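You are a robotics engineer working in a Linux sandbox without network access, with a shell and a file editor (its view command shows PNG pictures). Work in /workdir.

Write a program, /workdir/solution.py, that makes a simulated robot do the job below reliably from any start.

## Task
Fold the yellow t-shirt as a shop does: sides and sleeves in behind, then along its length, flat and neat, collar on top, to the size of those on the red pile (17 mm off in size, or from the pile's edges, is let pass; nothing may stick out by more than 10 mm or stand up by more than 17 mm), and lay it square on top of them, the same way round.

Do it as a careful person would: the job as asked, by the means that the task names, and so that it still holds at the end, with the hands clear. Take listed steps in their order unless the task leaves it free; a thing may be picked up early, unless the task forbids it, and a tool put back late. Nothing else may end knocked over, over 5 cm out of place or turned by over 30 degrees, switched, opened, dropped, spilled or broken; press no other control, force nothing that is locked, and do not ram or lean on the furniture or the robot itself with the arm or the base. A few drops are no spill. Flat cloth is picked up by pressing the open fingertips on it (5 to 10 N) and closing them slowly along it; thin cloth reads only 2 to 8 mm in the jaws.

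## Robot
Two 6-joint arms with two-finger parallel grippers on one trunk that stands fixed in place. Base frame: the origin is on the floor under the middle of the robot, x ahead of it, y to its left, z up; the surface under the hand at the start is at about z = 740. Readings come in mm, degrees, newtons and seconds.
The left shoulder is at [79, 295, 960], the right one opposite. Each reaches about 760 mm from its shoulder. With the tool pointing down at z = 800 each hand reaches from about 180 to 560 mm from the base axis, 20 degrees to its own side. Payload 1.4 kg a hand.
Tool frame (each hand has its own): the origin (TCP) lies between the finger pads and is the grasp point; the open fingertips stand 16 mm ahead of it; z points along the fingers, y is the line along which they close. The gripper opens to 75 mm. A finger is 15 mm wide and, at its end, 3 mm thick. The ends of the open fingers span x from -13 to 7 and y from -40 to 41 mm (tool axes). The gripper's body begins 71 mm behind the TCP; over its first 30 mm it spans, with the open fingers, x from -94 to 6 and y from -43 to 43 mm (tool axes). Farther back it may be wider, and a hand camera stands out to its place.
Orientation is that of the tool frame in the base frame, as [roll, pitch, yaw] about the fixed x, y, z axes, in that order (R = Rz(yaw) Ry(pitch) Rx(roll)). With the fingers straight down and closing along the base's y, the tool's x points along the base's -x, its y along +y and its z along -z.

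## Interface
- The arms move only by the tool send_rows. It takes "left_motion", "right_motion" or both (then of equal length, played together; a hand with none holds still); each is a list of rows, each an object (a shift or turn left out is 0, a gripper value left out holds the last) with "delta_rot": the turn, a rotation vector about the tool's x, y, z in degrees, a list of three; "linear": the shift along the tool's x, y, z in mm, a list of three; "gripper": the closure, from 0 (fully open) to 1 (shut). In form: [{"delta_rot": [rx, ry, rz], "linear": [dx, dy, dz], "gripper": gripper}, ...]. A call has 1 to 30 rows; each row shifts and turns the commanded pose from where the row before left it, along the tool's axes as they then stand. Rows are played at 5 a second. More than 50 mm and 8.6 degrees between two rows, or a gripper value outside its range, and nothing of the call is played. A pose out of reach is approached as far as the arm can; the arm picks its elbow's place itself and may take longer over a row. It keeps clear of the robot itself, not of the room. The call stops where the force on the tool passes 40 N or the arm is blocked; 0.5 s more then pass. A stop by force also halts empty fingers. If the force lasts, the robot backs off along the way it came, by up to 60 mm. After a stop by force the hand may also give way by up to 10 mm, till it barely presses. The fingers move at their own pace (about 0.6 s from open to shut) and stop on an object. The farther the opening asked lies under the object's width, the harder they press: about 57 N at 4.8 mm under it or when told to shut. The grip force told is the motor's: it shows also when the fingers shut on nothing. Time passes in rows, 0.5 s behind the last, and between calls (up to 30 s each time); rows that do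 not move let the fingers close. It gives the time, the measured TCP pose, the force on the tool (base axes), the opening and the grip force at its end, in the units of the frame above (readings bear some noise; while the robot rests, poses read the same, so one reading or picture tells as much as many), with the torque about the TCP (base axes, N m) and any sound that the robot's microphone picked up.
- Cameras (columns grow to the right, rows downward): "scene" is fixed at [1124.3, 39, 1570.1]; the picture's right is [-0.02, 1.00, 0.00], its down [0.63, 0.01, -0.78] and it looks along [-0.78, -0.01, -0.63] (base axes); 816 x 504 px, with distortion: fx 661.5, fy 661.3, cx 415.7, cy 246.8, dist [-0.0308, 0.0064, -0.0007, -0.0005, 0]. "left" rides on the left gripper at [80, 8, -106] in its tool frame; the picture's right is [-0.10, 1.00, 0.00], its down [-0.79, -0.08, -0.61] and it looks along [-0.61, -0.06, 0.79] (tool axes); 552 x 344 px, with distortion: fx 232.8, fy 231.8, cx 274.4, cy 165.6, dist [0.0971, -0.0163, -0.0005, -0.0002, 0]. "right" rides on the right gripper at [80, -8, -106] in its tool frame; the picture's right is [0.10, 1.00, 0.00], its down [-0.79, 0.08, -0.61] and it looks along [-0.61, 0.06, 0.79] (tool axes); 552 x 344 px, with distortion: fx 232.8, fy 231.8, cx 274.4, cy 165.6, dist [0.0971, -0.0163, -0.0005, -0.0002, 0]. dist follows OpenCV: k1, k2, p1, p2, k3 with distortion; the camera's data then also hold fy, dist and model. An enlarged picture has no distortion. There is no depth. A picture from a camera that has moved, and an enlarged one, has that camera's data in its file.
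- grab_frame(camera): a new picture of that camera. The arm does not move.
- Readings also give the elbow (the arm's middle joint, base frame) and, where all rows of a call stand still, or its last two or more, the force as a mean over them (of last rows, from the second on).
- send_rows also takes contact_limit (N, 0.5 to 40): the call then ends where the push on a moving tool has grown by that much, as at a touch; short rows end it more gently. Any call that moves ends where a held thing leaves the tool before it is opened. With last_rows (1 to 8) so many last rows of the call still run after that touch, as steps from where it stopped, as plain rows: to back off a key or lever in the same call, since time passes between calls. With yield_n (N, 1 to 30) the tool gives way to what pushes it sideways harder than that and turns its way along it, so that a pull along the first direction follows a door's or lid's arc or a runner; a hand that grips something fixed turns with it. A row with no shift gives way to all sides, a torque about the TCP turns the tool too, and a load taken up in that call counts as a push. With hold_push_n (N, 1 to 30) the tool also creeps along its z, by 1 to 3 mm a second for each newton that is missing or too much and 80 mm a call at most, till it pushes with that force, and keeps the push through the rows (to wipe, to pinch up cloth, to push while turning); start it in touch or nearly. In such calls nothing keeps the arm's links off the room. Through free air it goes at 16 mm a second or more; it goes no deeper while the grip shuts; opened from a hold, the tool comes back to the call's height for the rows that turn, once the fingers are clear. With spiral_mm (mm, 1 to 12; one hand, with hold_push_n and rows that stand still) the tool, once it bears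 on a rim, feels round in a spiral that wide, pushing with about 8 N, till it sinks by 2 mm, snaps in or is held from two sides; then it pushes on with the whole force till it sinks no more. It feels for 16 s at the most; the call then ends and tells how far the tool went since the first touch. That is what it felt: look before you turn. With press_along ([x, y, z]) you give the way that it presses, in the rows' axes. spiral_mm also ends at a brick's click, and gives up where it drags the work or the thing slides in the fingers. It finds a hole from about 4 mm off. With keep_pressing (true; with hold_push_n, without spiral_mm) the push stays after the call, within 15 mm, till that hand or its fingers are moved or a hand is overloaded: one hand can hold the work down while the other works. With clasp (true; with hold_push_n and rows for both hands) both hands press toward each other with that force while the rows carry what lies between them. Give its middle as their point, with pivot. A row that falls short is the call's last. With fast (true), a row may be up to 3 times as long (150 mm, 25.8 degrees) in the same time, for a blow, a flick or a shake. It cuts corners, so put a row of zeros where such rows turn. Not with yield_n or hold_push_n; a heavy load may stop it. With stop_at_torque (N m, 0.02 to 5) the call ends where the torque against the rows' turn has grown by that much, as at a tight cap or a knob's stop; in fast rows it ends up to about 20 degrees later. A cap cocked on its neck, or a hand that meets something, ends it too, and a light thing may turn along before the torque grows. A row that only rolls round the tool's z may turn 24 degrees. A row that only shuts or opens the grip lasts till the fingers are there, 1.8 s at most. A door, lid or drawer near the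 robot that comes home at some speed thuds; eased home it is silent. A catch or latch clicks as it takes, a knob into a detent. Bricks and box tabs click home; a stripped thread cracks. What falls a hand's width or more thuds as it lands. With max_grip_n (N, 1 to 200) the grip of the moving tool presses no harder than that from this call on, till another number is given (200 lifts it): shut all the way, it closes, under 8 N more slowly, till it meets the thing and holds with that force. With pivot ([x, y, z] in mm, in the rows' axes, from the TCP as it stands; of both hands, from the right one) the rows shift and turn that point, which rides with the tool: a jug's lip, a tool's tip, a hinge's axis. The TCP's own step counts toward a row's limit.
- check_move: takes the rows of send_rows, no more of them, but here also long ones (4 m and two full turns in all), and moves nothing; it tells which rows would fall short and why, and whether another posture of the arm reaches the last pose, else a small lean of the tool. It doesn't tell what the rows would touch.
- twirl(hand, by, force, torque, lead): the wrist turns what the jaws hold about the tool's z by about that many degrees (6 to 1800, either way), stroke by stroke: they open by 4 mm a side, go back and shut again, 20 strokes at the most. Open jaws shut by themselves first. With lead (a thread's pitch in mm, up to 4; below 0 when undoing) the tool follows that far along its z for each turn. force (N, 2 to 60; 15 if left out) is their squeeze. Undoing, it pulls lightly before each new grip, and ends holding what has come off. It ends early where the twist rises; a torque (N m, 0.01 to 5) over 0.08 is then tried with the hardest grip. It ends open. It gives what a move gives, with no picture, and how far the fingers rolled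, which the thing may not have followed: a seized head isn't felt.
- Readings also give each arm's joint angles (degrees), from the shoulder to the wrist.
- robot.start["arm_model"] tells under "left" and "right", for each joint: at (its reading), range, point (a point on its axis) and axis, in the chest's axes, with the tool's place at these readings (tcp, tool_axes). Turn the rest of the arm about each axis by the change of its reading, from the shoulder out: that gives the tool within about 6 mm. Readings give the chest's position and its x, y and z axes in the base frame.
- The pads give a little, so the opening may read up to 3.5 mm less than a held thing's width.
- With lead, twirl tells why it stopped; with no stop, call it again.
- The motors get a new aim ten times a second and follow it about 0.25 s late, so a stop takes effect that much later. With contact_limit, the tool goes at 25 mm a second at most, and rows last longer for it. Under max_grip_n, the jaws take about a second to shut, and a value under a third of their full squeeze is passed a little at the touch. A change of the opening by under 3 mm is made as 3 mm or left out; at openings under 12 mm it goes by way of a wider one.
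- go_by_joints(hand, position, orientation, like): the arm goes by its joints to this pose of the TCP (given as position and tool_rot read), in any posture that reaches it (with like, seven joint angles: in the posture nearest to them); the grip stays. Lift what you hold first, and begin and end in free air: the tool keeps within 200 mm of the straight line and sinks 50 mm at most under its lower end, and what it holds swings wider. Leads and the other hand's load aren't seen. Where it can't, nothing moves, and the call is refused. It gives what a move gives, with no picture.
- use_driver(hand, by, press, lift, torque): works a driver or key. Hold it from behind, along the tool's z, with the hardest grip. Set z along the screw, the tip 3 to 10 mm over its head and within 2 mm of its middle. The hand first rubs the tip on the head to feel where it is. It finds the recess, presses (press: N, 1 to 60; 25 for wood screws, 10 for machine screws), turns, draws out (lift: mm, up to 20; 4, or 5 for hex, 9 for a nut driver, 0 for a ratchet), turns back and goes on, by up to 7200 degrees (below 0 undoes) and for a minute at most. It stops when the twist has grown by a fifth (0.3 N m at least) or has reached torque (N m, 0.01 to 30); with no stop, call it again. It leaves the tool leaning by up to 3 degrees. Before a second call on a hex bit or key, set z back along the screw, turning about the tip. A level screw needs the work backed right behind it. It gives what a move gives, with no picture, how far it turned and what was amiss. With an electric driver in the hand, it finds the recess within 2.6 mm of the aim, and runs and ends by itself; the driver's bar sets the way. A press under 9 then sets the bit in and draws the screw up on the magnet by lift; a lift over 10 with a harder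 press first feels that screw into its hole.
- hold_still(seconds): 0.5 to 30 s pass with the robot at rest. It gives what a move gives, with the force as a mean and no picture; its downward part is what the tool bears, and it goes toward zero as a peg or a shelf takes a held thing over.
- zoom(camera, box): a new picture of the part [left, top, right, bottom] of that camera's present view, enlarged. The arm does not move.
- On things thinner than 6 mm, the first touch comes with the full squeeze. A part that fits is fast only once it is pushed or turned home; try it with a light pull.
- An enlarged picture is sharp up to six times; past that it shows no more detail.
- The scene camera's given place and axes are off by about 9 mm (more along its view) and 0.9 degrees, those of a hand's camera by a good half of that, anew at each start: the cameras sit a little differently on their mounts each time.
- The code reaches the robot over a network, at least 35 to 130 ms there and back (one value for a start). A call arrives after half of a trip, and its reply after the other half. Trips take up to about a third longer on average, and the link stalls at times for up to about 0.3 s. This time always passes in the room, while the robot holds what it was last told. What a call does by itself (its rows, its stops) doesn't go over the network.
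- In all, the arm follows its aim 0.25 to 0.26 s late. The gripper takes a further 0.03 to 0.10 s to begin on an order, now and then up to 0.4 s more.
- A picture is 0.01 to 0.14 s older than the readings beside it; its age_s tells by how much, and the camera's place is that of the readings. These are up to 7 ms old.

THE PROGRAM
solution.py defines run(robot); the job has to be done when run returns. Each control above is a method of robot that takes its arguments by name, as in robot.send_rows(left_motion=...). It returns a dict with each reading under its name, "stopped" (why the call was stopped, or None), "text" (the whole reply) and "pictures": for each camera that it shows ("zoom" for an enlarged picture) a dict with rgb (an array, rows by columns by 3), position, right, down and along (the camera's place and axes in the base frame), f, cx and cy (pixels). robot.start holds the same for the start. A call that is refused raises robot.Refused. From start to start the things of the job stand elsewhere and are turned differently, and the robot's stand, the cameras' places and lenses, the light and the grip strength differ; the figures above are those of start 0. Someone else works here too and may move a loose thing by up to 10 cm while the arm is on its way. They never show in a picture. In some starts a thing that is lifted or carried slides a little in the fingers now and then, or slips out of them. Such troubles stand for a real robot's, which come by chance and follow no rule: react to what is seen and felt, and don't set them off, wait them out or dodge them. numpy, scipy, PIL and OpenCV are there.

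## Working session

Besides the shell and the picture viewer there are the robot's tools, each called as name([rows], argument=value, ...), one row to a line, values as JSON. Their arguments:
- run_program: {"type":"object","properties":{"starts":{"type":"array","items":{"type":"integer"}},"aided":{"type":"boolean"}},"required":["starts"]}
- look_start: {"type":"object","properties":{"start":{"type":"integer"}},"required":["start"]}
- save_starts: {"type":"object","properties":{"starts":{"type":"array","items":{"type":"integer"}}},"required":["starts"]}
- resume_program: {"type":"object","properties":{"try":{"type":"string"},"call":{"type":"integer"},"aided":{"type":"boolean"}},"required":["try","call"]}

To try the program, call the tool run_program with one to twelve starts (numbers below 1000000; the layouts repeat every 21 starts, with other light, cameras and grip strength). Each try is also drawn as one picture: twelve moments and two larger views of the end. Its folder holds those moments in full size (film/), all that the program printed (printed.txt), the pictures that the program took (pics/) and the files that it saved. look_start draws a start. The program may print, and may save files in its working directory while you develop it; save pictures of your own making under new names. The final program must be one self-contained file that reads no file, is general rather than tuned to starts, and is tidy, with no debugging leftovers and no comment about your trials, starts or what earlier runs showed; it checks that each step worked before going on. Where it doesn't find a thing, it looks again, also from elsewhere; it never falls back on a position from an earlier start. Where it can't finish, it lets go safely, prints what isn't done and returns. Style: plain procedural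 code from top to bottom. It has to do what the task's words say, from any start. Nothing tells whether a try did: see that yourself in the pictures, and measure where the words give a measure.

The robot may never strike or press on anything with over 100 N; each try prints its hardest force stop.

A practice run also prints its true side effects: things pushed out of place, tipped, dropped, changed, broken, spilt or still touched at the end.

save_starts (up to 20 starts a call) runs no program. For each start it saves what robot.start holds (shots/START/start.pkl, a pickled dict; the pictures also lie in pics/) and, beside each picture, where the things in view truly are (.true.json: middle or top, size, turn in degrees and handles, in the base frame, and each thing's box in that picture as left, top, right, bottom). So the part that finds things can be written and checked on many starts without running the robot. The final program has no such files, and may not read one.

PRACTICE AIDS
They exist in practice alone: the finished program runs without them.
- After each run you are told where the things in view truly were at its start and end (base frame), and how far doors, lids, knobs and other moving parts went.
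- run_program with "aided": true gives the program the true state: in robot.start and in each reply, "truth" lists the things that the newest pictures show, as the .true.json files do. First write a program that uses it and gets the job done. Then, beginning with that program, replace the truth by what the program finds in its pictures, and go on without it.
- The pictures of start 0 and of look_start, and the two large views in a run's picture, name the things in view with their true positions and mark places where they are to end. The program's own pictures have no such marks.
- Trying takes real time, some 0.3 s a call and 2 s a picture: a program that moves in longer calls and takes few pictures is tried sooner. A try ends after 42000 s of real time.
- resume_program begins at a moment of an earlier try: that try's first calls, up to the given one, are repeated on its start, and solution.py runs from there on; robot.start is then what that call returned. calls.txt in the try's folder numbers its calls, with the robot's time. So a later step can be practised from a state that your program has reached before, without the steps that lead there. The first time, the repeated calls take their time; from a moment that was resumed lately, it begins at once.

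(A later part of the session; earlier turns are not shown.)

```bash
cd /workdir/dev; cat parts/p2z_shape.py parts/p4_spread.py
```

```text
# ---------------------------------------------------------------- the shirt's shape

# One half of the flat shirt's outline in its own frame: x toward the collar, from the collar's top.
SHIRT_LENGTH, HALF_WIDTH = 430.0, 155.0
HALF_SHIRT = np.array([[-16.0, 0], [-12, 30], [0, 53], [-38, 134], [-72, 190], [-109, 243], [-189, 201], [-173, 157],
                       [-SHIRT_LENGTH, HALF_WIDTH], [-SHIRT_LENGTH, 0]])
CUFF, HEM_CORNER = HALF_SHIRT[5:7].mean(0), HALF_SHIRT[8]
SHIRT_CORNERS = np.vstack([HALF_SHIRT, HALF_SHIRT[-2::-1] * [1, -1]])
SHIRT_RIM = np.vstack([between(a, b, length(b - a) / 7) for a, b in zip(SHIRT_CORNERS, SHIRT_CORNERS[1:])])
RIM_X, RIM_Y = SHIRT_RIM.T
LYING_RIM = np.vstack([mirrored(point) for point in (*HALF_SHIRT[[2, 3, 5, 8]], (-230, 205), (-330, HALF_WIDTH), (-SHIRT_LENGTH, 50))])
TOP_RIM = RIM_X > -200
YOKE_RIM = RIM_X > -50
HEM_RIM = RIM_X < -270
BODY_RIM = (RIM_X < -235) | (RIM_X > -22)
CUFF_RIM = (SHIRT_RIM @ [-0.47, 0.88] > 238) & TOP_RIM


def outward(outline, reach):
    """Bearings of a counter-clockwise outline's outer side."""
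    return bearing(np.roll(outline, -reach, 0) - np.roll(outline, reach, 0)) - 90


def rim_gaps(shirt, pose):
    """For each point of the flat shirt's rim: how far outside the cloth it lies, and how well on the outline (0 to 1)."""
    places = to_table(pose, SHIRT_RIM)
    nearest = cKDTree(shirt.outline).query(places)[1]
    skew = wrap(outward(shirt.outline, 3)[nearest] - outward(SHIRT_RIM, 2) - pose[2])
    gaps = map_value(shirt.distance, places)
    return gaps, np.exp(-(gaps / 9) ** 2 - (skew / 30) ** 2)


def settle_pose(shirt, pose, points):
    return least_squares(lambda p: map_value(shirt.distance, to_table(p, points)), pose, loss="cauchy", f_scale=4,
                         x_scale=[1, 1, 0.3], max_nfev=25).x


def match_rim(shirt, part, angles=np.arange(0, 360, 3.0)):
    """The pose in which a part of the flat shirt's rim lies best on the outline, and the share of it that does."""
    outline, bearings = shirt.outline[::2], outward(shirt.outline, 3)[::2]
    points, middle = SHIRT_RIM[part], SHIRT_RIM[part].mean(0)
    corner = outline.mean(0) - 600
    peaks = []
    for angle in angles:
        seen, model = np.nonzero(np.abs(wrap(bearings[:, None] - outward(SHIRT_RIM, 2)[part] - angle)) < 20)
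        middles = outline[seen] - to_table(np.array([0, 0, angle]), points[model] - middle)
        votes = np.bincount(np.clip((middles - corner) / 6, 0, 199).astype(int) @ [200, 1], minlength=40000)
        votes = cv2.GaussianBlur(votes.reshape(200, 200).astype(np.float32), (0, 0), 1.1)
        place = corner + 6 * (np.array(np.unravel_index(votes.argmax(), votes.shape)) + 0.5)
        peaks.append((votes.max(), moved(np.r_[place, angle], *-middle)))
    heights = np.array([height for height, _ in peaks])
    summits = np.flatnonzero(heights == ndimage.maximum_filter1d(heights, 7, mode="wrap"))
    poses = [settle_pose(shirt, peaks[i][1], points) for i in summits[np.argsort(-heights[summits])[:5]]]
    shares = [rim_gaps(shirt, pose)[1][part].mean() for pose in poses]
    return poses[np.argmax(shares)], max(shares)


def covered(shirt, pose, low, high):
    """The share of a box, given in the frame of a pose, that is cloth."""
    points = np.mgrid[low[0]:high[0]:10, low[1]:high[1]:10].reshape(2, -1).T
    return (map_value(shirt.distance, to_table(pose, points)) < 0).mean()


def find_neck(shirt):
    """The stretch of the outline that is most like a notch between two sloping shoulders: its misfit and the shirt's pose by it."""
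    steps = np.arange(-28, 29)
    stretches = shirt.outline[(np.arange(len(shirt.outline))[:, None] + steps) % len(shirt.outline)]
    found = []
    for half in range(10, 16):
        right, left = stretches[:, 28 - half], stretches[:, 28 + half]
        across, width = unit(left - right), length(left - right)[:, None] / 2
        x, y = (((stretches - (left + right)[:, None] / 2) * axis[:, None]).sum(-1) for axis in (across[:, ::-1] * [1, -1], across))
        shapes = np.stack([(np.abs(steps) < half) * (1 - (y / width) ** 2), (steps < -half) * (-y - width), (steps > half) * (y - width)], -1)
        sizes = np.clip(-(shapes * x[..., None]).sum(1) / ((shapes ** 2).sum(1) + 1e-9), [9, 0.3, 0.3], [24, 1, 1])
        misses = (x + (shapes * sizes[:, None]).sum(-1)) * np.where(np.abs(steps) <= half + 2, 1, 0.35)
        misfit = np.sqrt((misses ** 2).mean(1)) + np.abs(width[:, 0] - 50) / 25
        best = misfit.argmin()
        found.append((misfit[best], np.r_[(left[best] + right[best]) / 2, bearing(across[best]) - 90]))
    return min(found, key=lambda neck: neck[0])


def find_yoke(shirt, expected):
    """The shirt's pose by its neck and shoulders, or None; less is asked of them near a place where they are expected."""
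    misfit, pose = find_neck(shirt)
    dev_say("neck? %.2f" % misfit, pose)  #DEV
    if misfit > (2.6 if expected is not None and length(pose[:2] - expected) < 90 else 1.65):
        pose, share = max((match_rim(shirt, TOP_RIM & (side * RIM_Y > -90)) for side in (1, -1)), key=lambda match: match[1])
        dev_say("one side? %.2f" % share, pose)  #DEV
        if share < 0.66:
            return None
    return pose if covered(shirt, pose, (-130, -90), (-45, 90)) > 0.85 else None


def find_hem(shirt):
    """The shirt's pose by its hem with both sides, or else with one; None if the outline shows neither."""
    pose, share = match_rim(shirt, HEM_RIM)
    dev_say("hem? %.2f" % share, pose)  #DEV
    if share > 0.7:
        return pose
    pose, share = max((match_rim(shirt, (RIM_X < -425) | ((RIM_X < -300) & (side * RIM_Y > 0))) for side in (1, -1)),
                      key=lambda match: match[1])
    dev_say("hem, one side? %.2f" % share, pose)  #DEV
    return pose if share > 0.83 else None


def cloth_around(shirt, radius):
    """For each point of the outline, the share of a disk round it that is cloth: a quarter at a square corner."""
    counts = cKDTree(shirt.points).query_ball_point(shirt.outline, radius, return_length=True)
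    return counts * CELL ** 2 / (np.pi * radius ** 2)


def tip_near(shirt, place, reach):
    """The sharpest point of the outline near a place on it."""
    distance = length(shirt.outline - place)
    return shirt.outline[np.argmin(np.where(distance < reach, cloth_around(shirt, 40), 1) + 0.001 * distance)]


def grip_at_tip(shirt, tip):
    """Where to pinch a tip of the outline, and the bearing along which the jaws should close."""
    inward = unit(shirt.points[length(shirt.points - tip) < 40].mean(0) - tip)
    return tip + 18 * inward, bearing(inward)


def grips_near(shirt, pose, points, inset):
    """The points nearest to the given ones that lie so far inside the cloth, all in the frame of a pose."""
    inside = from_table(pose, shirt.points[map_value(shirt.distance, shirt.points) < -inset])
    return inside[cKDTree(inside).query(points)[1]]


def measure_folded(shape, angle):
    """A folded shirt with its collar toward about this bearing: the pose of its middle, and its length and width."""
    pose = np.r_[shape.points.mean(0), angle]
    for _ in range(4):
        x, y = from_table(pose, shape.outline).T
        facing = wrap(outward(shape.outline, 4) - pose[2])
        along = (x > x.min() + 25) & (x < x.max() - 45)
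        left, right = along & (np.abs(facing - 90) < 40), along & (np.abs(facing + 90) < 40)
        bottom = (np.abs(facing) > 140) & (x < x.min() + 45)
        if min(left.sum(), right.sum(), bottom.sum()) < 5:
            raise Spoilt("the folded shirt has no clear edges")
        slopes = [np.polyfit(x[side], y[side], 1)[0] for side in (left, right)]
        low, high = np.array([np.median(x[bottom]), np.median(y[right])]), np.array([x.max(), np.median(y[left])])
        pose = moved(pose, *(low + high) / 2, np.degrees(np.arctan(np.mean(slopes))))
    return pose, high - low


def find_pile(bot, near=None):
    seen = find_patch(bot, 2, bot.table_z + 33, near, "red pile")
    centre, size, angle = cv2.minAreaRect(seen.outline.astype(np.float32))
    pose = np.r_[centre, angle + 90 * (size[1] > size[0])]
    ends = to_table(pose, [[x * max(size) / 2, y] for x in (1, -1) for y in np.linspace(-0.4, 0.4, 17) * min(size)])
    shoulders_ahead = np.diff(map_value(seen.distance, ends).reshape(2, -1).mean(1))[0] < 0
    pose, size = measure_folded(seen, pose[2] + (0 if shoulders_ahead else 180))
    bot.pile = SimpleNamespace(pose=pose, size=size, top=bot.table_z + 42)
    dev_pile(bot)  #DEV


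def find_shirt(bot, near=None, height=3):
    shirt = find_patch(bot, 1, bot.table_z + height, near, "yellow shirt")
    dev_look(bot, shirt, height)  #DEV
    return shirt


def close_up(bot, grid):
    """The brightness of a grid of points in space, from an enlarged picture by the hand that sees them best."""
    samples = grid[::14, ::15].reshape(-1, 3)
    postures = {hand: np.vstack([joints_now(bot, hand), bot.lookouts[hand]]) for hand in HANDS}
    quality = {hand: sight_quality(bot, hand, postures[hand], samples).min(1) + 0.15 * (np.arange(len(postures[hand])) == 0)
               for hand in HANDS}
    hand = max(HANDS, key=lambda hand: quality[hand].max())
    if quality[hand].argmax() > 0:
        travel(bot, {hand: postures[hand][quality[hand].argmax()]})
        regain_aim(bot)
    view = snap(bot, hand)
    settle_view(bot, view)
    place, axes = camera_pose(bot, view)
    pixels = pixels_of(view.lens, (samples - place) @ axes)
    box = np.clip(np.r_[pixels.min(0) - 4, pixels.max(0) + 4], [0, 0, 20, 20], [531, 323, 551, 343])
    picture = bot.robot.zoom(camera=hand, box=box.astype(int).tolist())["pictures"]["zoom"]
    pixels = pixels_of({key: picture[key] for key in ("f", "cx", "cy")}, (grid - place) @ axes @ view.told[1].T @ told_pose(picture)[1])
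    light = cv2.GaussianBlur(picture["rgb"][..., :2].mean(-1, dtype=np.float32), (0, 0), 0.8)
    return cv2.remap(light, pixels.astype(np.float32), None, cv2.INTER_LINEAR, borderMode=cv2.BORDER_REPLICATE)


def shows_front(bot, shirt, pose):
    """Whether the front of the shirt is on top: its deep neckline shows as two dark arcs well inside the outline."""
    grid = to_table(pose, np.moveaxis(np.mgrid[25:-116:-1, -90:91], 0, -1))
    picture = close_up(bot, at_height(grid, bot.table_z + 3))
    level = np.log(cv2.GaussianBlur(picture, (0, 0), 0.8) + 4)
    seams = np.minimum(cv2.morphologyEx(level, cv2.MORPH_BLACKHAT, disk(4)), 0.15) * (map_value(shirt.distance, grid) < -19)
    depth, bend, middle, y = np.meshgrid(np.arange(45, 90.0), np.arange(0.008, 0.02, 0.002), np.arange(-15, 16, 3), np.arange(-30, 31, 2))
    arcs = [ndimage.map_coordinates(seams, [25 + depth - inner - tighter * bend * y ** 2, 90 + middle + y], order=1).mean(-1)
            for inner, tighter in ((0, 1), (13, 1.25))]
    dev_face(bot, pose, picture, np.minimum(*arcs).max())  #DEV
    return np.minimum(*arcs).max() > 0.042
# ---------------------------------------------------------------- spreading the shirt

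LONGEST_HANG = 520.0


def way_up(first, top, level, hang, count=6):
    """Places through which a hand lifts cloth till it hangs free above `top`, and the share of the way."""
    share = np.linspace(0, 1, count + 1)
    heights = first[2] + 30 + (level + hang + 15 - first[2] - 30) * (1 - (1 - share) ** 1.3)
    return np.vstack([first, at_height(first[:2] + (top - first[:2]) * share[:, None] ** 1.3, heights)]), np.r_[0, share]


def way_down(lay, level, hang, run):
    """Places through which a hand lays hanging cloth out behind it; it draws the cloth at first and ends steeply."""
    share = np.array([0.87, 0.72, 0.56, 0.4, 0.26, 0.13, 0.05, 0])
    return at_height(lay[:2] - run * share[:, None] ** 1.35 * heading(lay[2]), level + 15 + hang * share)


def plan_draw_out(bot, grip, jaws):
    """The move that lifts the shirt at one grip and lays it out in a line, so that its lowest point trails."""
    lays = all_poses(bot)
    lying = [[-x, y] for x in (120, 300, 470) for y in (-90, 90)]
    lays = lays[lying_room(bot, placed(lays, lying)).min(1) > -60]
    tops = moved(lays, -LONGEST_HANG)[:, :2]
    common = ease(lying_room(bot, placed(lays, lying)), off_platform(tops) - 30) + length(tops - grip) / 1500
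    for ends in ([[0, 0], [-410, 40]], [[0, 0], [-480, -40]]):
        common += np.min([pinching_cost(bot, hands, lays, ends, None) for hands in (HANDS, HANDS[::-1])], 0) / 2
    options = []
    for hand in HANDS:
        cost = common + ease(laying_room(bot, hand, lays[:, :2]), pinching_room(bot, hand, grip[None]),
                             lifting_room(bot, hand, at_height(tops, bot.table_z + LONGEST_HANG + 15)))
        options += [(cost[i], hand, lays[i], tops[i]) for i in best_few(lays, cost, 3)]
    for _, hand, lay, top in sorted(options, key=lambda option: option[0]):
        track = np.vstack([way_up(at_height(grip, bot.table_z), top, bot.table_z, LONGEST_HANG)[0],
                           way_down(lay, bot.table_z, LONGEST_HANG, LONGEST_HANG)])
        move = plan_move(bot, {hand: track}, {hand: jaws}, np.zeros(len(track)), (50, 1000))
        if move.strain < UNFIT - 3:
            move.kind, move.lay, move.lying = "line", lay, to_table(lay, lying + [[20, 0], [-LONGEST_HANG, 0]])
            move.speeds = np.r_[150, [480] * 6, [400] * 5, [260] * 3]
            return move


def swing_to(hands, apart, lays, side):
    """How far the line between two hands turns, without their crossing, from the bearing `apart` to its place in each lay."""
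    ahead = 90 * SIDE[hands[0]]
    return wrap(lays[..., 2] + 90 * side - ahead) - wrap(apart - ahead)


def laying_cost(bot, hands, lays, side, cloth):
    """How hard it is for two hands to lay hanging cloth out, the first hand ending on this side (1 left) of each lay."""
    ends, tops = (dict(zip(hands, np.moveaxis(placed(lays, mirrored([x, side * cloth.span / 2])), 1, 0))) for x in (0, -cloth.run))
    cost = ease(pair_room(bot, ends), pair_room(bot, tops))
    for hand in hands:
        cost += ease(710 - length(ends[hand] - bot.arms[hand].root[:2]), off_platform(ends[hand]) - 40, off_platform(tops[hand]) - 15,
                     lifting_room(bot, hand, at_height(tops[hand], bot.table_z + cloth.hang + 15)) + 10)
    return cost


def plan_lay(bot, hands, grips, jaws, lay, side, cloth):
    """The move that lifts cloth at two grips and lays it out."""
    apart = grips[0] - grips[1]
    swing = swing_to(hands, bearing(apart), lay, side)
    up, share = way_up(at_height(grips.mean(0), bot.table_z), moved(lay, -cloth.run)[:2], bot.table_z, cloth.hang)
    middles = np.vstack([up, way_down(lay, bot.table_z, cloth.hang, cloth.run)])
    share = np.r_[share, np.ones(len(middles) - len(share))]
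    spans = length(apart) + (cloth.span - length(apart)) * share
    halves = at_height(heading(bearing(apart) + swing * share) * spans[:, None] / 2, 0)
    move = plan_move(bot, dict(zip(hands, (middles + halves, middles - halves))), dict(zip(hands, jaws)), swing * share,
                     cloth.slack, dict.fromkeys(hands, np.r_[cloth.comb * heading(lay[2]), 0]))
    move.lay, move.speeds = lay, np.r_[150, [min(cloth.hang + 60, 380)] * (len(middles) - 5), [200] * 3]
    return move


def plan_spread(bot, kind, grips, jaws, cloth, lying, wanted):
    """The best move that lifts the shirt at two grips, stretches it and lays it out behind the hands; None if there is none.

    `lying` are points of the cloth in the frame of a lay in which the first grip ends on the left.
    `wanted(lays, side)` gives the further cost of each lay in which the first grip ends on that side.
    """
    options = []
    for side in (1, -1):
        lays = all_poses(bot)
        rooms = lying_room(bot, placed(lays, np.vstack([lying * [1, side], mirrored([-cloth.run, 120])])))
        lays, rooms = lays[rooms.min(1) > -50], rooms[rooms.min(1) > -50]
        common = ease(rooms) + wanted(lays, side)
        for hands in (HANDS, HANDS[::-1]):
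            cost = (common + laying_cost(bot, hands, lays, side, cloth) + pinching_cost(bot, hands, np.zeros((1, 3)), grips, None)
                    + 0.5 * (swing_to(hands, bearing(grips[0] - grips[1]), lays, side) / 120) ** 2)
            options += [(cost[i], hands, side, lays[i]) for i in best_few(lays, cost, 4)]
    best = None
    for cost, hands, side, lay in sorted(options, key=lambda option: option[0])[:8]:
        if best and best.cost < cost + 1.5:
            break
        move = plan_lay(bot, hands, grips, jaws, lay, side, cloth)
        move.kind, move.cost, move.lying = kind, cost + move.strain / 3, to_table(lay, lying * [1, side])
        if move.strain < UNFIT - 3 and (best is None or move.cost < best.cost):
            best = move
    return best


def regrip_cost(bot, poses, grips, jaws=None):
    return np.min([pinching_cost(bot, hands, poses, grips, jaws) for hands in (HANDS, HANDS[::-1])], 0)


def plan_by_ends(bot, shirt, ends):
    """Spread a shirt that lies in a line by its two ends; if the first is a cuff, the shoulders come to trail."""
    grips, jaws = zip(*(grip_at_tip(shirt, end) for end in ends))
    cloth = SimpleNamespace(span=max(length(grips[0] - grips[1]) + 30, 450), hang=320, run=335, slack=(50, 70), comb=0)
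    lying = np.vstack([mirrored(point) for point in ((10, 250), (-160, 200), (-310, 140))])

    def wanted(lays, side):
        return sum(regrip_cost(bot, lays, [[-175, way * 165], [-280, -way * 90]]) for way in (1, -1)) / 2

    return plan_spread(bot, "ends", np.array(grips), jaws, cloth, lying, wanted)


def shoulder_grips(shirt, pose, farthest):
    """Two places just inside the shoulders, as far from the collar as both run on unfolded, and that distance."""
    steps, facing = np.arange(7, farthest // 4 + 3), outward(shirt.outline, 4)
    runs = [(length(shirt.outline - to_table(pose, [0, side * 53])).argmin() + side * steps) % len(facing) for side in (1, -1)]
    unfolded = np.all([np.abs(side * wrap(facing[run] - pose[2]) - 33) < 32 for side, run in zip((1, -1), runs)], 0)
    last = max(np.cumprod(unfolded).sum() - 3, 0)
    return np.array([shirt.outline[run[last]] - 14 * heading(facing[run[last]]) for run in runs]), 4.0 * steps[last]


def plan_by_shoulders(bot, shirt, pose, face_up, lays_done):
    """Lay the shirt out flat by its shoulders, if possible face down and where it is easily folded."""
    grips, distance = shoulder_grips(shirt, pose, dev_farthest(80 if face_up else 108, face_up))  #DEV
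    x, y = -13 - 0.42 * distance, 47 + 0.9 * distance
    dev_say("shoulders at", x, y, from_table(pose, grips))  #DEV
    cloth = SimpleNamespace(span=max(2 * y, length(grips[0] - grips[1])) + 8, hang=SHIRT_LENGTH + x, run=SHIRT_LENGTH + x + 45,
                            slack=(35, 30), comb=25)

    def wanted(lays, side):
        if face_up == (side < 0):
            return folding_cost(bot, moved(lays, -x))
        return 8 + 8 * lays_done + regrip_cost(bot, lays, mirrored([0, 125]), 0)

    return plan_spread(bot, "shoulders", grips, [pose[2]] * 2, cloth, LYING_RIM - [x, 0], wanted)


def plan_by_hem(bot, shirt, pose):
    """Lay the shirt out by the corners of its hem, so that the shoulders come to trail."""
    grips = grips_near(shirt, pose, mirrored(HEM_CORNER), 13)
    cloth = SimpleNamespace(span=max(length(grips[0] - grips[1]), 280) + 10, hang=415, run=450, slack=(45, 45), comb=25)
    lying = np.vstack([mirrored(point) for point in ((15, 155), (-130, 160), (-270, 220), (-350, 170), (-420, 60))])
    return plan_spread(bot, "hem", to_table(pose, grips), [pose[2]] * 2, cloth, lying,
                       lambda lays, side: regrip_cost(bot, lays, mirrored([-370, 125]), 0))


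def plan_line(bot, shirt, last):
    """The move that draws the shirt out by a cuff, or else by the sharpest tip that a hand can reach."""
    out_of_reach = np.maximum(25 - np.max([pinching_room(bot, hand, shirt.outline) for hand in HANDS], 0), 0)
    cost = cloth_around(shirt, 40) + out_of_reach / 100
    if last and last.kind == "line":
        cost += 0.001 * from_table(last.lay, shirt.outline)[:, 0]
    else:
        cuff = to_table(match_rim(shirt, CUFF_RIM)[0], HALF_SHIRT[5:7])
        cost += 0.004 * length(shirt.outline[:, None] - cuff).min(1)
    return plan_draw_out(bot, *grip_at_tip(shirt, shirt.outline[cost.argmin()]))


def flat_pose(shirt, pose, part, leeway):
    """The pose of a shirt near the given one if this part of its body and shoulders lies flat; else None."""
    pose, _ = match_rim(shirt, BODY_RIM & part, pose[2] + np.arange(-36, 37, 3.0))
    gaps = rim_gaps(shirt, pose)[0]
    dev_say("flat?", pose, "gaps body %.0f yoke %.0f" % (gaps[part & BODY_RIM].max(), gaps[part & (RIM_X > -30)].max()))  #DEV
    return pose if gaps[part & (BODY_RIM | (RIM_X > -30))].max() < 15 + leeway else None


def sleeve_tip(shirt, pose, side):
    """The middle of the outermost part of a sleeve, in the shirt's frame."""
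    x, y = from_table(pose, shirt.points).T * [[1], [side]]
    reach = np.max(y, where=x > -270, initial=0)
    return np.array([np.mean(x[(x > -270) & (y > reach - 35)]), side * reach])


def ready_pose(shirt, yoke, leeway):
    """The pose of a shirt, with its neck at `yoke`, that lies flat enough to be folded; else None."""
    pose = flat_pose(shirt, yoke, True, leeway)
    if pose is None or length(pose[:2] - yoke[:2]) > 22 + leeway:
        return None
    dev_say("sleeves", [sleeve_tip(shirt, pose, side) for side in (1, -1)], "neck", from_table(pose, yoke[:2]))  #DEV
    return pose if min(side * sleeve_tip(shirt, pose, side)[1] for side in (1, -1)) > 172 - 2 * leeway else None


def spread(bot):
    """Work on the shirt till it lies flat and face down; gives it and its pose."""
    shirt, last, lays = find_shirt(bot, None, 8), None, []
    for _ in range(30):
        move, done = None, lays.count("shoulders")
        if len(shirt.points) * CELL ** 2 > 65000:
            yoke = find_yoke(shirt, moved(last.lay, -415)[:2] if last and last.kind == "hem" else None)
            if yoke is not None:
                face_up = shows_front(bot, shirt, yoke)
                pose = None if face_up else ready_pose(shirt, yoke, 3 * max(done - 1, 0))
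                if pose is not None:
                    return shirt, pose
                move = done < 4 and plan_by_shoulders(bot, shirt, yoke, face_up, done)
            if not move and done < 4 and lays[-2:] != ["hem"] * 2:
                hem = find_hem(shirt)
                move = hem is not None and plan_by_hem(bot, shirt, hem)
        if not move and last and last.kind == "line":
            along = from_table(last.lay, shirt.outline)[:, 0]
            move = np.ptp(along) > 360 and plan_by_ends(bot, shirt, [tip_near(shirt, shirt.outline[i], 25) for i in (along.argmax(), along.argmin())])
        move = move or plan_line(bot, shirt, last)
        if not move:
            raise GiveUp("the shirt is not spread out: no hand can lift it")
        last = move if carry_out(bot, move) else None
        lays = [] if move.kind == "line" else lays + [move.kind]
        shirt = find_shirt(bot, move.lying if last else np.vstack([move.lying, shirt.outline[::20]]))
    raise GiveUp("the shirt is not spread out")
```

```bash
cd /workdir/dev; cat ex2.py; echo ------; cat x6.py; echo -----; cat hooks.py; cat build.py
```

```text
"""Experiments on carrying the pack."""
from dbg import *
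DEV.limit=1e9; DEV.peeks=False
def pack_look(bot,pose,height,tag):
    DEV.last=tag
    shirt=find_shirt(bot,to_table(pose,corners_of(FOLDED+40)),height)
    pose,size=measure_folded(shirt,pose[2]); dev_folded(bot,shirt,pose,size)
    if height>40: print('ON PILE',from_table(bot.pile.pose,pose[:2]),'turn %.1f'%wrap(pose[2]-bot.pile.pose[2]),size)
    dev_peek(bot,np.r_[pose[:2],bot.table_z+height],200,tag+' end')
    return shirt,pose,size
def plan_hang(bot,pose,grip,hand,level0,goal,level1,profile,out=None,inward=0.4):
    """profile: rows of (to_go,height) of the way down."""
    out=unit(grip) if out is None else np.array(out,float)
    start=to_table(pose,grip); end=to_table(goal,grip); first=pose[2]+bearing(out); way=heading(goal[2]+bearing(out)); swing=wrap(goal[2]-pose[2])
    profile=np.array(profile,float); down=at_height(end-profile[:,:1]*way,level1+14+profile[:,1]); H=down[0,2]
    s=np.array([0,0.12,0.35,0.65,1]); up=at_height(start-heading(first)*(inward*(H-level0)*s**1.5)[:,None],level0+(H-level0)*s)
    across=between(up[-1],down[0],max(length(up[-1]-down[0])/60,abs(swing)/15,1))
    track=np.vstack([up,across,down[1:]]); turns=swing*np.r_[np.zeros(len(up)),between(0,1,len(across)),np.ones(len(down)-1)]
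    m=plan_move(bot,{hand:track},{hand:first},turns,(15,6)); m.kind='hang'; m.follows=turn(2,swing)[:2,:2]; m.cuts=[0,len(up)-1,len(up)+len(across)-1,len(track)-6,len(track)-4,len(track)-1]
    return m
def do(bot,move,tag,speed=220,trim=True):
    dev_move(bot,move); h,=move.paths; path=move.paths[h]
    assert move.strain<UNFIT-3
    ok=pinch(bot,move); dev_note(bot,'got' if ok else 'missed',move)
    if not ok: let_go(bot,{h:[]}); return False
    off=(tip_now(bot,h)-tip_pose(bot.arms[h],path[0])[0])[:2]
    path=shifted(bot,h,path[1:],at_height(between(off,move.follows@off,len(path)-1),0))
    first=tip_pose(bot.arms[h],joints_now(bot,h))[1]
    for a,b in zip(move.cuts,move.cuts[1:]):
        if b<=a: continue
        play(bot,{h:path[a:b]},speed=speed); t=tip_now(bot,h); dev_peek(bot,np.r_[t[:2],(t[2]+bot.pile.top)/2],260,f'{tag} {b}')
        y=[x for x in bot.robot.truth or []]
        print('   at',b,t,t-tip_pose(bot.arms[h],path[b-1])[0],'twist %.1f'%turn_about_vertical(tip_pose(bot.arms[h],joints_now(bot,h))[1],first),'w',bot.reply[h+'_gripper_width'],[(x['centre'],x.get('yaw') or round(float(bearing(np.array(x['neck'])-x['centre'])),1)) for x in y])
    mark=tip_pose(bot.arms[h],path[-3])[0]; sh=mark-tip_now(bot,h)
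    if trim and length(sh)>5:
        path=shifted(bot,h,path,np.clip(sh,-15,15)); play(bot,{h:path[-3:-2]},speed=110); print('   trimmed',tip_now(bot,h)-mark)
    bot.robot.grab_frame(camera=h)
    let_go(bot,{h:path[-2:]}); return True
def easiest_hand(f): return easiest(f(h) for h in HANDS)
FULL=[(260,215),(205,170),(135,130),(70,90),(35,60),(15,35),(4,15),(0,0)]
def from_outline(k): return shape_of(cv2.fillPoly(np.zeros(MAP_SHAPE,'u1'),[((k['outline']-MAP_ORIGIN)/CELL).round().astype('i4')[:,::-1]],1)>0)
def plan_drag(bot,pose,grip,hand,vias,goal,lift,out):
    out=np.array(out,float); start=to_table(pose,grip); end=to_table(goal,grip-3*out); first=pose[2]+bearing(out)
    P=np.vstack([start,*vias,end]); d=np.r_[np.cumsum(length(np.diff(P,axis=0))[::-1])[::-1],0]; total=d[0]
    lifts=lift*np.array([0.95,0.7,0.4,0]); x=lifts**2/(lifts+130)
    to_go=np.r_[total,np.linspace(total-10,x[0]+20,int(total/40)),x]
    places=np.stack([np.interp(-to_go,-d,v) for v in P.T],1)
    heights=np.interp(to_go,[x[0]+20,150,230,300],[bot.pile.top+lift,bot.pile.top+0.8*lift,bot.pile.top+25,bot.table_z+40])
    heights[:2],heights[-4:]=bot.table_z+np.array([0,25]),bot.pile.top+14+(lifts*(lift-14)/lift)
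    angles=[first]
    for step in np.diff(places,axis=0):
        skew=wrap(angles[-1]-bearing(step)); angles.append(angles[-1]+trailing(grip,skew,length(step))-skew)
    print('model angles',np.array(angles)-bearing(out))
    m=plan_move(bot,{hand:at_height(places,heights)},{hand:first},np.array(angles)-first,(15,8)); m.kind='drag'; m.follows=np.eye(2); n=len(places)
    m.cuts=[0]+[int(np.argmax(to_go<v)) for v in (330,240,160,90)]+[n-1]; return m
def length_fold(bot,shirt,pose,size,y=53,inset=13,opening=26,comb=(20,-4),last=26,extra=0,tag='length'):
    grips=grips_near(shirt,pose,mirrored([size[0]/2,y]),inset); print('grips',grips-[size[0]/2,0])
    move=plan_pull(bot,pose,grips,collar_ends(grips,size[0])-[extra,0],last,[comb]*2); move.kind,move.opening,move.trim=tag,opening,onto_marks
    DEV.peeks=True; ok=carry_out(bot,move); DEV.peeks=False
    return pack_look(bot,pack_after(pose),12,tag)
def stage(bot,shirt,pose,goal,tag='stage'):
    move=plan_slide(bot,shirt,pose,goal,wrap(goal[2]-pose[2])); slide(bot,move); print('goal',goal)
    return pack_look(bot,goal,12,tag)
def tow(bot,shirt,pose,size,gx,lift,tag,over=8):
    grip=grips_near(shirt,pose,np.array([[gx+(FOLDED[0]-size[0])/2,-size[1]/2]]),15)[0]; print('grip',grip)
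    goal=moved(bot.pile.pose,0,-over); out=unit(grip-[-14,0])
    do(bot,easiest_hand(lambda h:plan_drag(bot,pose,grip,h,[],goal,lift,out)),tag)
    return pack_look(bot,bot.pile.pose,54,tag)
def flip_hand(bot,hand,tips,jaws,flips,slack,others):
    arm=bot.arms[hand]; heights=tips[:,2]-tips[[0,-1],2].max()
    miss,leans=(x.ravel() for x in np.meshgrid(np.arange(0,360,10.0),PINCH_LEANS))
    q0,cost0=touching_postures(bot,hand,tips[0],jaws+miss,leans)
    cost0=cost0+(wrap(miss,180)/slack[0])**2+strain(bot,hand,q0,None if others is None else others[0])
    tips,others=tips[1:],None if others is None else others[1:]
    tools=stance_tools(arm,tips[:,None],STANCES); q=joints_for(arm,tips[:,None],tools)
    base=strain(bot,hand,q,None if others is None else others[:,None])
    w=np.r_[heading(jaws),0]; a=np.radians(flips[1:,None]); want=-np.cos(a)*w+np.sin(a)*[0,0,1]; results=[]
    for group in [(np.sign(q0[:,5])==s)&(np.sign(leans+1)==t) for s in (1,-1) for t in (1,-1)]:
        i=np.argmin(cost0+1000*~group); start=q0[i]; first=tip_pose(arm,start)[1]
        off=np.degrees(np.arccos(np.clip(((tools@(first.T@-w))*want[:,None]).sum(-1),-1,1)))
        costs=base+(off/slack[1])**2; kept=np.argsort(costs,1)[:,:200]
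        total,last,links=cost0[i:i+1],start[None],[]
        for postures,cost,keep in zip(q,costs,kept):
            steps=total+(((postures[keep,None]-last)/40)**2).sum(-1); links.append(steps.argmin(1)); total,last=steps.min(1)+cost[keep],postures[keep]
        chosen=[total.argmin()]
        for link in links[:0:-1]: chosen.insert(0,link[chosen[0]])
        idx=kept[np.arange(len(tips)),chosen]; results.append((total.min(),start,STANCES[idx],off[np.arange(len(tips)),idx]))
    tot,start,stances,off=min(results,key=lambda r:r[0])
    rough,smooth=(joints_for(arm,tips,stance_tools(arm,tips,s)) for s in (stances,ndimage.gaussian_filter1d(stances,0.8,axis=0,mode="nearest")))
    path=np.vstack([start,np.where(strain(bot,hand,smooth,others)[:,None]<UNFIT-3,smooth,rough)])
    return path,off
def plan_flip(bot,pose,grips,ends,last,outs,verbose=True):
    starts,ends=to_table(pose,grips),to_table(pose,ends); way=unit((ends-starts).mean(0)); hands=HANDS if starts[0,1]>starts[1,1] else HANDS[::-1]
    tracks={}
    for h,s,e,o in zip(hands,starts,ends,(unit(starts[0]-starts[1]),unit(starts[1]-starts[0]))):
        t=arc(s,e,bot.table_z,last); tracks[h]=np.vstack([t,t[-1]+np.outer([0.5,1],np.r_[outs[0]*o+outs[1]*way,outs[2]])])
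    flips=np.r_[0,20,50,85,115,140,160,170,170,170,170]; balls=dict.fromkeys(HANDS); paths={}; offs={}
    for h in list(tracks)*2:
        paths[h],offs[h]=flip_hand(bot,h,tracks[h],bearing(way),flips,(30,35),balls[OTHER[h]]); balls[h]=arm_balls(bot.arms[h],paths[h])
    total=sum(strain(bot,h,paths[h],balls[OTHER[h]]).max() for h in paths)
    if verbose:
        for h in HANDS:
            T=tip_pose(bot.arms[h],paths[h])[1]; print(h,'off',offs[h],'J6',paths[h][:,5],'\n  fingers',T[[0,4,-3],:,2]*10,'d',(T[-3]@T[0].T@np.r_[-way,0])*10)
        print('strain',total,room_between(*balls.values()))
    return SimpleNamespace(paths=paths,strain=total,opening=32.,speeds=220.,follows=np.eye(2)-2*np.outer(way,way),trim=onto_marks,kind='length')
def flip_fold(bot,shirt,pose,size,inset=16,last=30,outs=(30,0,10),extra=0,opening=32,tag='length'):
    grips=grips_near(shirt,pose,mirrored(size/2-[12,0]),inset); print('grips',grips-[size[0]/2,0])
    move=plan_flip(bot,pose,grips,collar_ends(grips,size[0])-[extra,0],last,outs); move.opening=opening
    old=move.trim
    def trim(bot,marks):
        for h in HANDS: bot.robot.grab_frame(camera=h)
        return old(bot,marks)
    move.trim=trim; DEV.peeks=True; ok=carry_out(bot,move); DEV.peeks=False
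    return pack_look(bot,pack_after(pose),12,tag)
def corner_tow(bot,shirt,pose,size,tag='tow'):
    grip=grips_near(shirt,pose,np.array([-size/2]),17)[0]; print('grip',grip)
    move=easiest_hand(lambda h:plan_tow(bot,pose,h,grip)); n=len(next(iter(move.paths.values())))-2; move.cuts=[0,n-9,n-7,n-5,n-1]
    do(bot,move,tag,240); return pack_look(bot,bot.pile.pose,54,tag)
def slide_on_pile(bot,shirt,pose,tag='pile slide',level=8):
    z=bot.table_z; bot.table_z=bot.pile.top+level
    move=plan_slide(bot,shirt,pose,bot.pile.pose,wrap(bot.pile.pose[2]-pose[2])); bot.table_z=z
    slide(bot,move); r=pack_look(bot,bot.pile.pose,54,tag); print(things(bot.robot,'red')); return r
def plain_fold(bot,shirt,pose,size,inset=15,opening=32,comb=(0,0),last=28,extra=0,tag='length',y=None):
    grips=grips_near(shirt,pose,mirrored(size/2-[12,0] if y is None else [size[0]/2,y]),inset); print('grips',grips-[size[0]/2,0])
    move=plan_pull(bot,pose,grips,collar_ends(grips,size[0])-[extra,0],last,[comb]*2); move.kind,move.opening,move.trim=tag,opening,onto_marks
    ok=carry_out(bot,move)
    return pack_look(bot,pack_after(pose),12,tag)
def by_fold(pose,size): return moved(pose,(FOLDED[0]-size[0])/2),np.r_[FOLDED[0],size[1]]
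def short_tow(bot,shirt,pose,size,short=(50,-8,-5),tag='tow'):
    pose,size=by_fold(pose,size); grip=grips_near(shirt,pose,np.array([-size/2]),16)[0]; print('grip',grip)
    real=bot.pile.pose; bot.pile.pose=moved(real,*short)
    move=easiest_hand(lambda h:plan_tow(bot,pose,h,grip)); bot.pile.pose=real; n=len(next(iter(move.paths.values())))-2; move.cuts=[0,n-7,n-5,n-1]
    do(bot,move,tag,240); return pack_look(bot,moved(real,*short),54,tag)
def draw(bot,shirt,pose,size,short=2,tag='draw',r=85):
    pose,size=by_fold(pose,size); corners=corners_of(size); wanted=from_table(pose,to_table(moved(bot.pile.pose,short),corners))-corners
    pulls=np.mgrid[-100:30:2,-70:71:2].reshape(2,-1).T.astype(float); options=[]
    for grip in grips_near(shirt,pose,np.array([[-size[0]/2,y] for y in np.linspace(-1,1,13)*size[1]/2]),15):
        g=grip-[-12,0]; turns=(g[0]*pulls[:,1]-g[1]*pulls[:,0])/(r**2+length(g)**2)
        left=wanted-pulls[:,None]-turns[:,None,None]*((corners-grip)[:,::-1]*[-1,1])
        errors=np.sqrt((left**2).sum(-1).mean(1))+1000*(unit(pulls)@unit(g)<0.3); b=errors.argmin(); options.append((errors[b],grip,pulls[b],np.degrees(turns[b])))
    error,grip,pull,swing=min(options,key=lambda o:o[0]); print('draw',grip,pull,'swing %.1f'%swing,'left %.1f'%error)
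    start,end=to_table(pose,[grip,grip+pull]); share=np.array([0,0,0.3,0.7,1,1])
    track=at_height(start+share[:,None]*(end-start),bot.pile.top+np.array([0,16,26,26,20,14]))
    move=easiest(plan_move(bot,{h:track},{h:pose[2]+bearing(grip*[1,0.6])},swing*share,(35,10)) for h in HANDS)
    move.kind,move.follows,move.speeds,move.trim=tag,np.eye(2),120,onto_marks
    carry_out(bot,move); r=pack_look(bot,bot.pile.pose,54,tag); print(things(bot.robot,'red')); return r
------
import os; os.environ["OPENBLAS_NUM_THREADS"]="1"
import sys; sys.path.insert(0,'/workdir/dev')
from ex2 import *
@guarded
def run(robot):
    v=variant(); bot,k=resumed(robot,'017_start2',154); pile=bot.pile; shirt=from_outline(k)
    pose,size=measure_folded(shirt,-174)
    shirt,pose,size=plain_fold(bot,shirt,pose,size,**[dict(comb=(0,3)),dict(comb=(14,-2),inset=19,opening=36,y=56)][v])
    shirt,pose,size=short_tow(bot,shirt,pose,size)
    shirt,pose,size=draw(bot,shirt,pose,size)
-----
# ================= development hooks
import os, sys, time, pickle, traceback
sys.path.insert(0,'/workdir/dev')
from rec import Rec
np.set_printoptions(precision=1,suppress=True,linewidth=220)
try: START=int(os.getcwd().split('start')[-1].split('_')[0])
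except Exception: START=0
DEV=SimpleNamespace(last='heap',marks=[],t0=time.time(),limit=130*60,peeks=True,spoilt=0)
def dev_say(*a): print(*a,flush=True)
def _things(bot,name): return [t for t in (getattr(bot.robot,'truth',None) or []) if name in t['name']]
def slim(bot):
    return {k:v for k,v in vars(bot).items() if k in('errors','arms','scene_errors','table','table_z','pile','mounts','casts','fingertips')}|{'lenses':{h:{k:v for k,v in l.items() if k!='rgb'} for h,l in bot.lenses.items()}}
def dev_pile(bot): print('PILE',bot.pile.pose,bot.pile.size,[(t['centre'],t['yaw']) for t in _things(bot,'red')])
def dev_look(bot,shirt,height):
    bot.robot.note('look',what=DEV.last,bot=slim(bot),views=[{a:b for a,b in vars(v).items() if a not in('masks','rgb')} for v in shirt.views],outline=shirt.outline,truth=bot.robot.truth,marks=DEV.marks,height=height)
    y=_things(bot,'yellow'); print(f'LOOK #{bot.robot.n} after {DEV.last} t={(time.time()-DEV.t0)/60:.0f}min area',len(shirt.points)*4,'views',len(shirt.views),{k:y[0][k] for k in('centre','top_z')} if y else None,[t['centre'] for t in _things(bot,'red')] if height>40 else '',flush=True)
    DEV.marks=[]
    if getattr(DEV,'check',None): print('   after release',edge_beyond(bot,shirt.views[1:],*DEV.check)); DEV.check=None
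    if time.time()-DEV.t0>DEV.limit: raise GiveUp('dev time limit')
def dev_neck(bot,pose):
    y=_things(bot,'yellow'); return ('neck',from_table(pose,y[0]['neck'][:2])) if y else ''
def dev_truth_face(bot,pose):
    y=_things(bot,'yellow')
    if not y: return None
    c=from_table(pose,np.array(y[0]['own_corners'])[:,:2])[:,1]; return bool(c[3]>c[2])
def dev_face(bot,pose,picture,score):
    face=dev_truth_face(bot,pose); bot.robot.note('collar',picture=picture.astype('f2'),face=face,pose=pose,after=DEV.last,neck=dev_neck(bot,pose)); print('FACE truly','up' if face else 'down','score %.3f'%score,'WRONG' if face!=(score>0.042) else '',dev_neck(bot,pose))
def dev_edge(bot,side,x,y):
    bins=[(a,(x>=a)&(x<a+80)) for a in range(-420,-30,80)]; print('   edge pts',side,len(x),' '.join(f'{a+40}:{np.median(y[m]):.0f}({m.sum()})' for a,m in bins if m.any()))
def dev_line(line,side): DEV.line=line,side
def dev_trimmed(bot,move,marks,done):
    if done and move.trim:
        if move.kind=='side': move.trim(bot,marks); DEV.check=DEV.line
        print('   trimmed',{h:tip_now(bot,h)-m for h,m in marks.items()})
def dev_move(bot,move):
    DEV.last=getattr(move,'kind','slide'); slide=DEV.last=='slide'
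    P={h:tip_pose(bot.arms[h],p[[0,-1 if slide else -3]]) for h,p in move.paths.items()}; DEV.marks=[p for t,_ in P.values() for p in t]
    print('MOVE',DEV.last,'strain %.1f'%move.strain,'cost %.1f'%getattr(move,'cost',0),getattr(move,'lay',getattr(move,'goal','')),*[f"{h} {t[0]}->{t[1]} jaws {bearing(T[:,:,1])} lean {np.degrees(np.arccos(-T[:,2,2]))}" for h,(t,T) in P.items()],getattr(move,'dev',''),flush=True)
    bot.robot.note('move',kind=DEV.last,paths=move.paths)
def dev_note(bot,what,move):
    i={'missed':0,'got':0,'slid':-1}.get(what,-3)
    print('  ',what,*[f"{h} {tip_now(bot,h)-tip_pose(bot.arms[h],p[i])[0]} w{bot.reply[h+'_gripper_width']}" for h,p in move.paths.items()],bot.reply['stopped'] or '',flush=True)
    if what in('missed','lost'): DEV.last+=' '+what; print(bot.reply['text'][:400])
    if what in('laid','lost','missed','slid') and DEV.peeks:
        dev_peek(bot,np.mean([tip_now(bot,h) for h in move.paths],0),260,f'{DEV.last} {what}')
def dev_peek(bot,point,half,tag):
    lens=bot.robot.start['pictures']['scene']; v=SimpleNamespace(camera='scene',nudge=np.zeros(3),told=told_pose(lens)); W,H=816,504
    C,A=camera_pose(bot,v); c=pixels_of(lens,(point-C)@A); r=lens['f']*half/length(point-C)*np.array([1,H/W]); c=np.clip(c,r,[W,H]-r)
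    try: bot.robot.zoom(camera='scene',box=np.clip(np.r_[c-r,c+r],0,[W,H,W,H]).astype(int).tolist()); bot.robot.note('peek',tag=tag)
    except Exception as e: print('peek',e)
def dev_folded(bot,shirt,pose,size):
    out=off_box(from_table(pose,shirt.outline),-size/2,size/2); print('FOLDED',pose,size,'out %.1f in %.1f'%(out.max(),out.min()),dev_neck(bot,pose)); bot.robot.note('box',pose=pose,size=size)
def dev_spoilt(bot,reason):
    print('SPOILT',reason); DEV.spoilt+=1
def dev_farthest(d,face_up): return d if face_up else V.far
V=SimpleNamespace(far=[108,140][START%2])
_run=run
def run(robot):
    print(V)
    try: _run(Rec(robot))
    except Exception: traceback.print_exc(file=sys.stdout)
    print('END cpu',time.process_time(),'min',(time.time()-DEV.t0)/60); print(' '*3000)
"""build.py [dev|final]"""
import glob,sys,re
src='\n\n'.join(open(f).read() for f in sorted(glob.glob('/workdir/dev/parts/p*.py')))
dev=src+'\n\n'+open('/workdir/dev/hooks.py').read()
open('/workdir/dev/lib.py','w').write(dev)
if sys.argv[1:]==['dev']: open('/workdir/solution.py','w').write(dev)
if sys.argv[1:]==['final']: open('/workdir/solution.py','w').write(''.join(l for l in src.splitlines(True) if not l.rstrip().endswith('#DEV')))
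```

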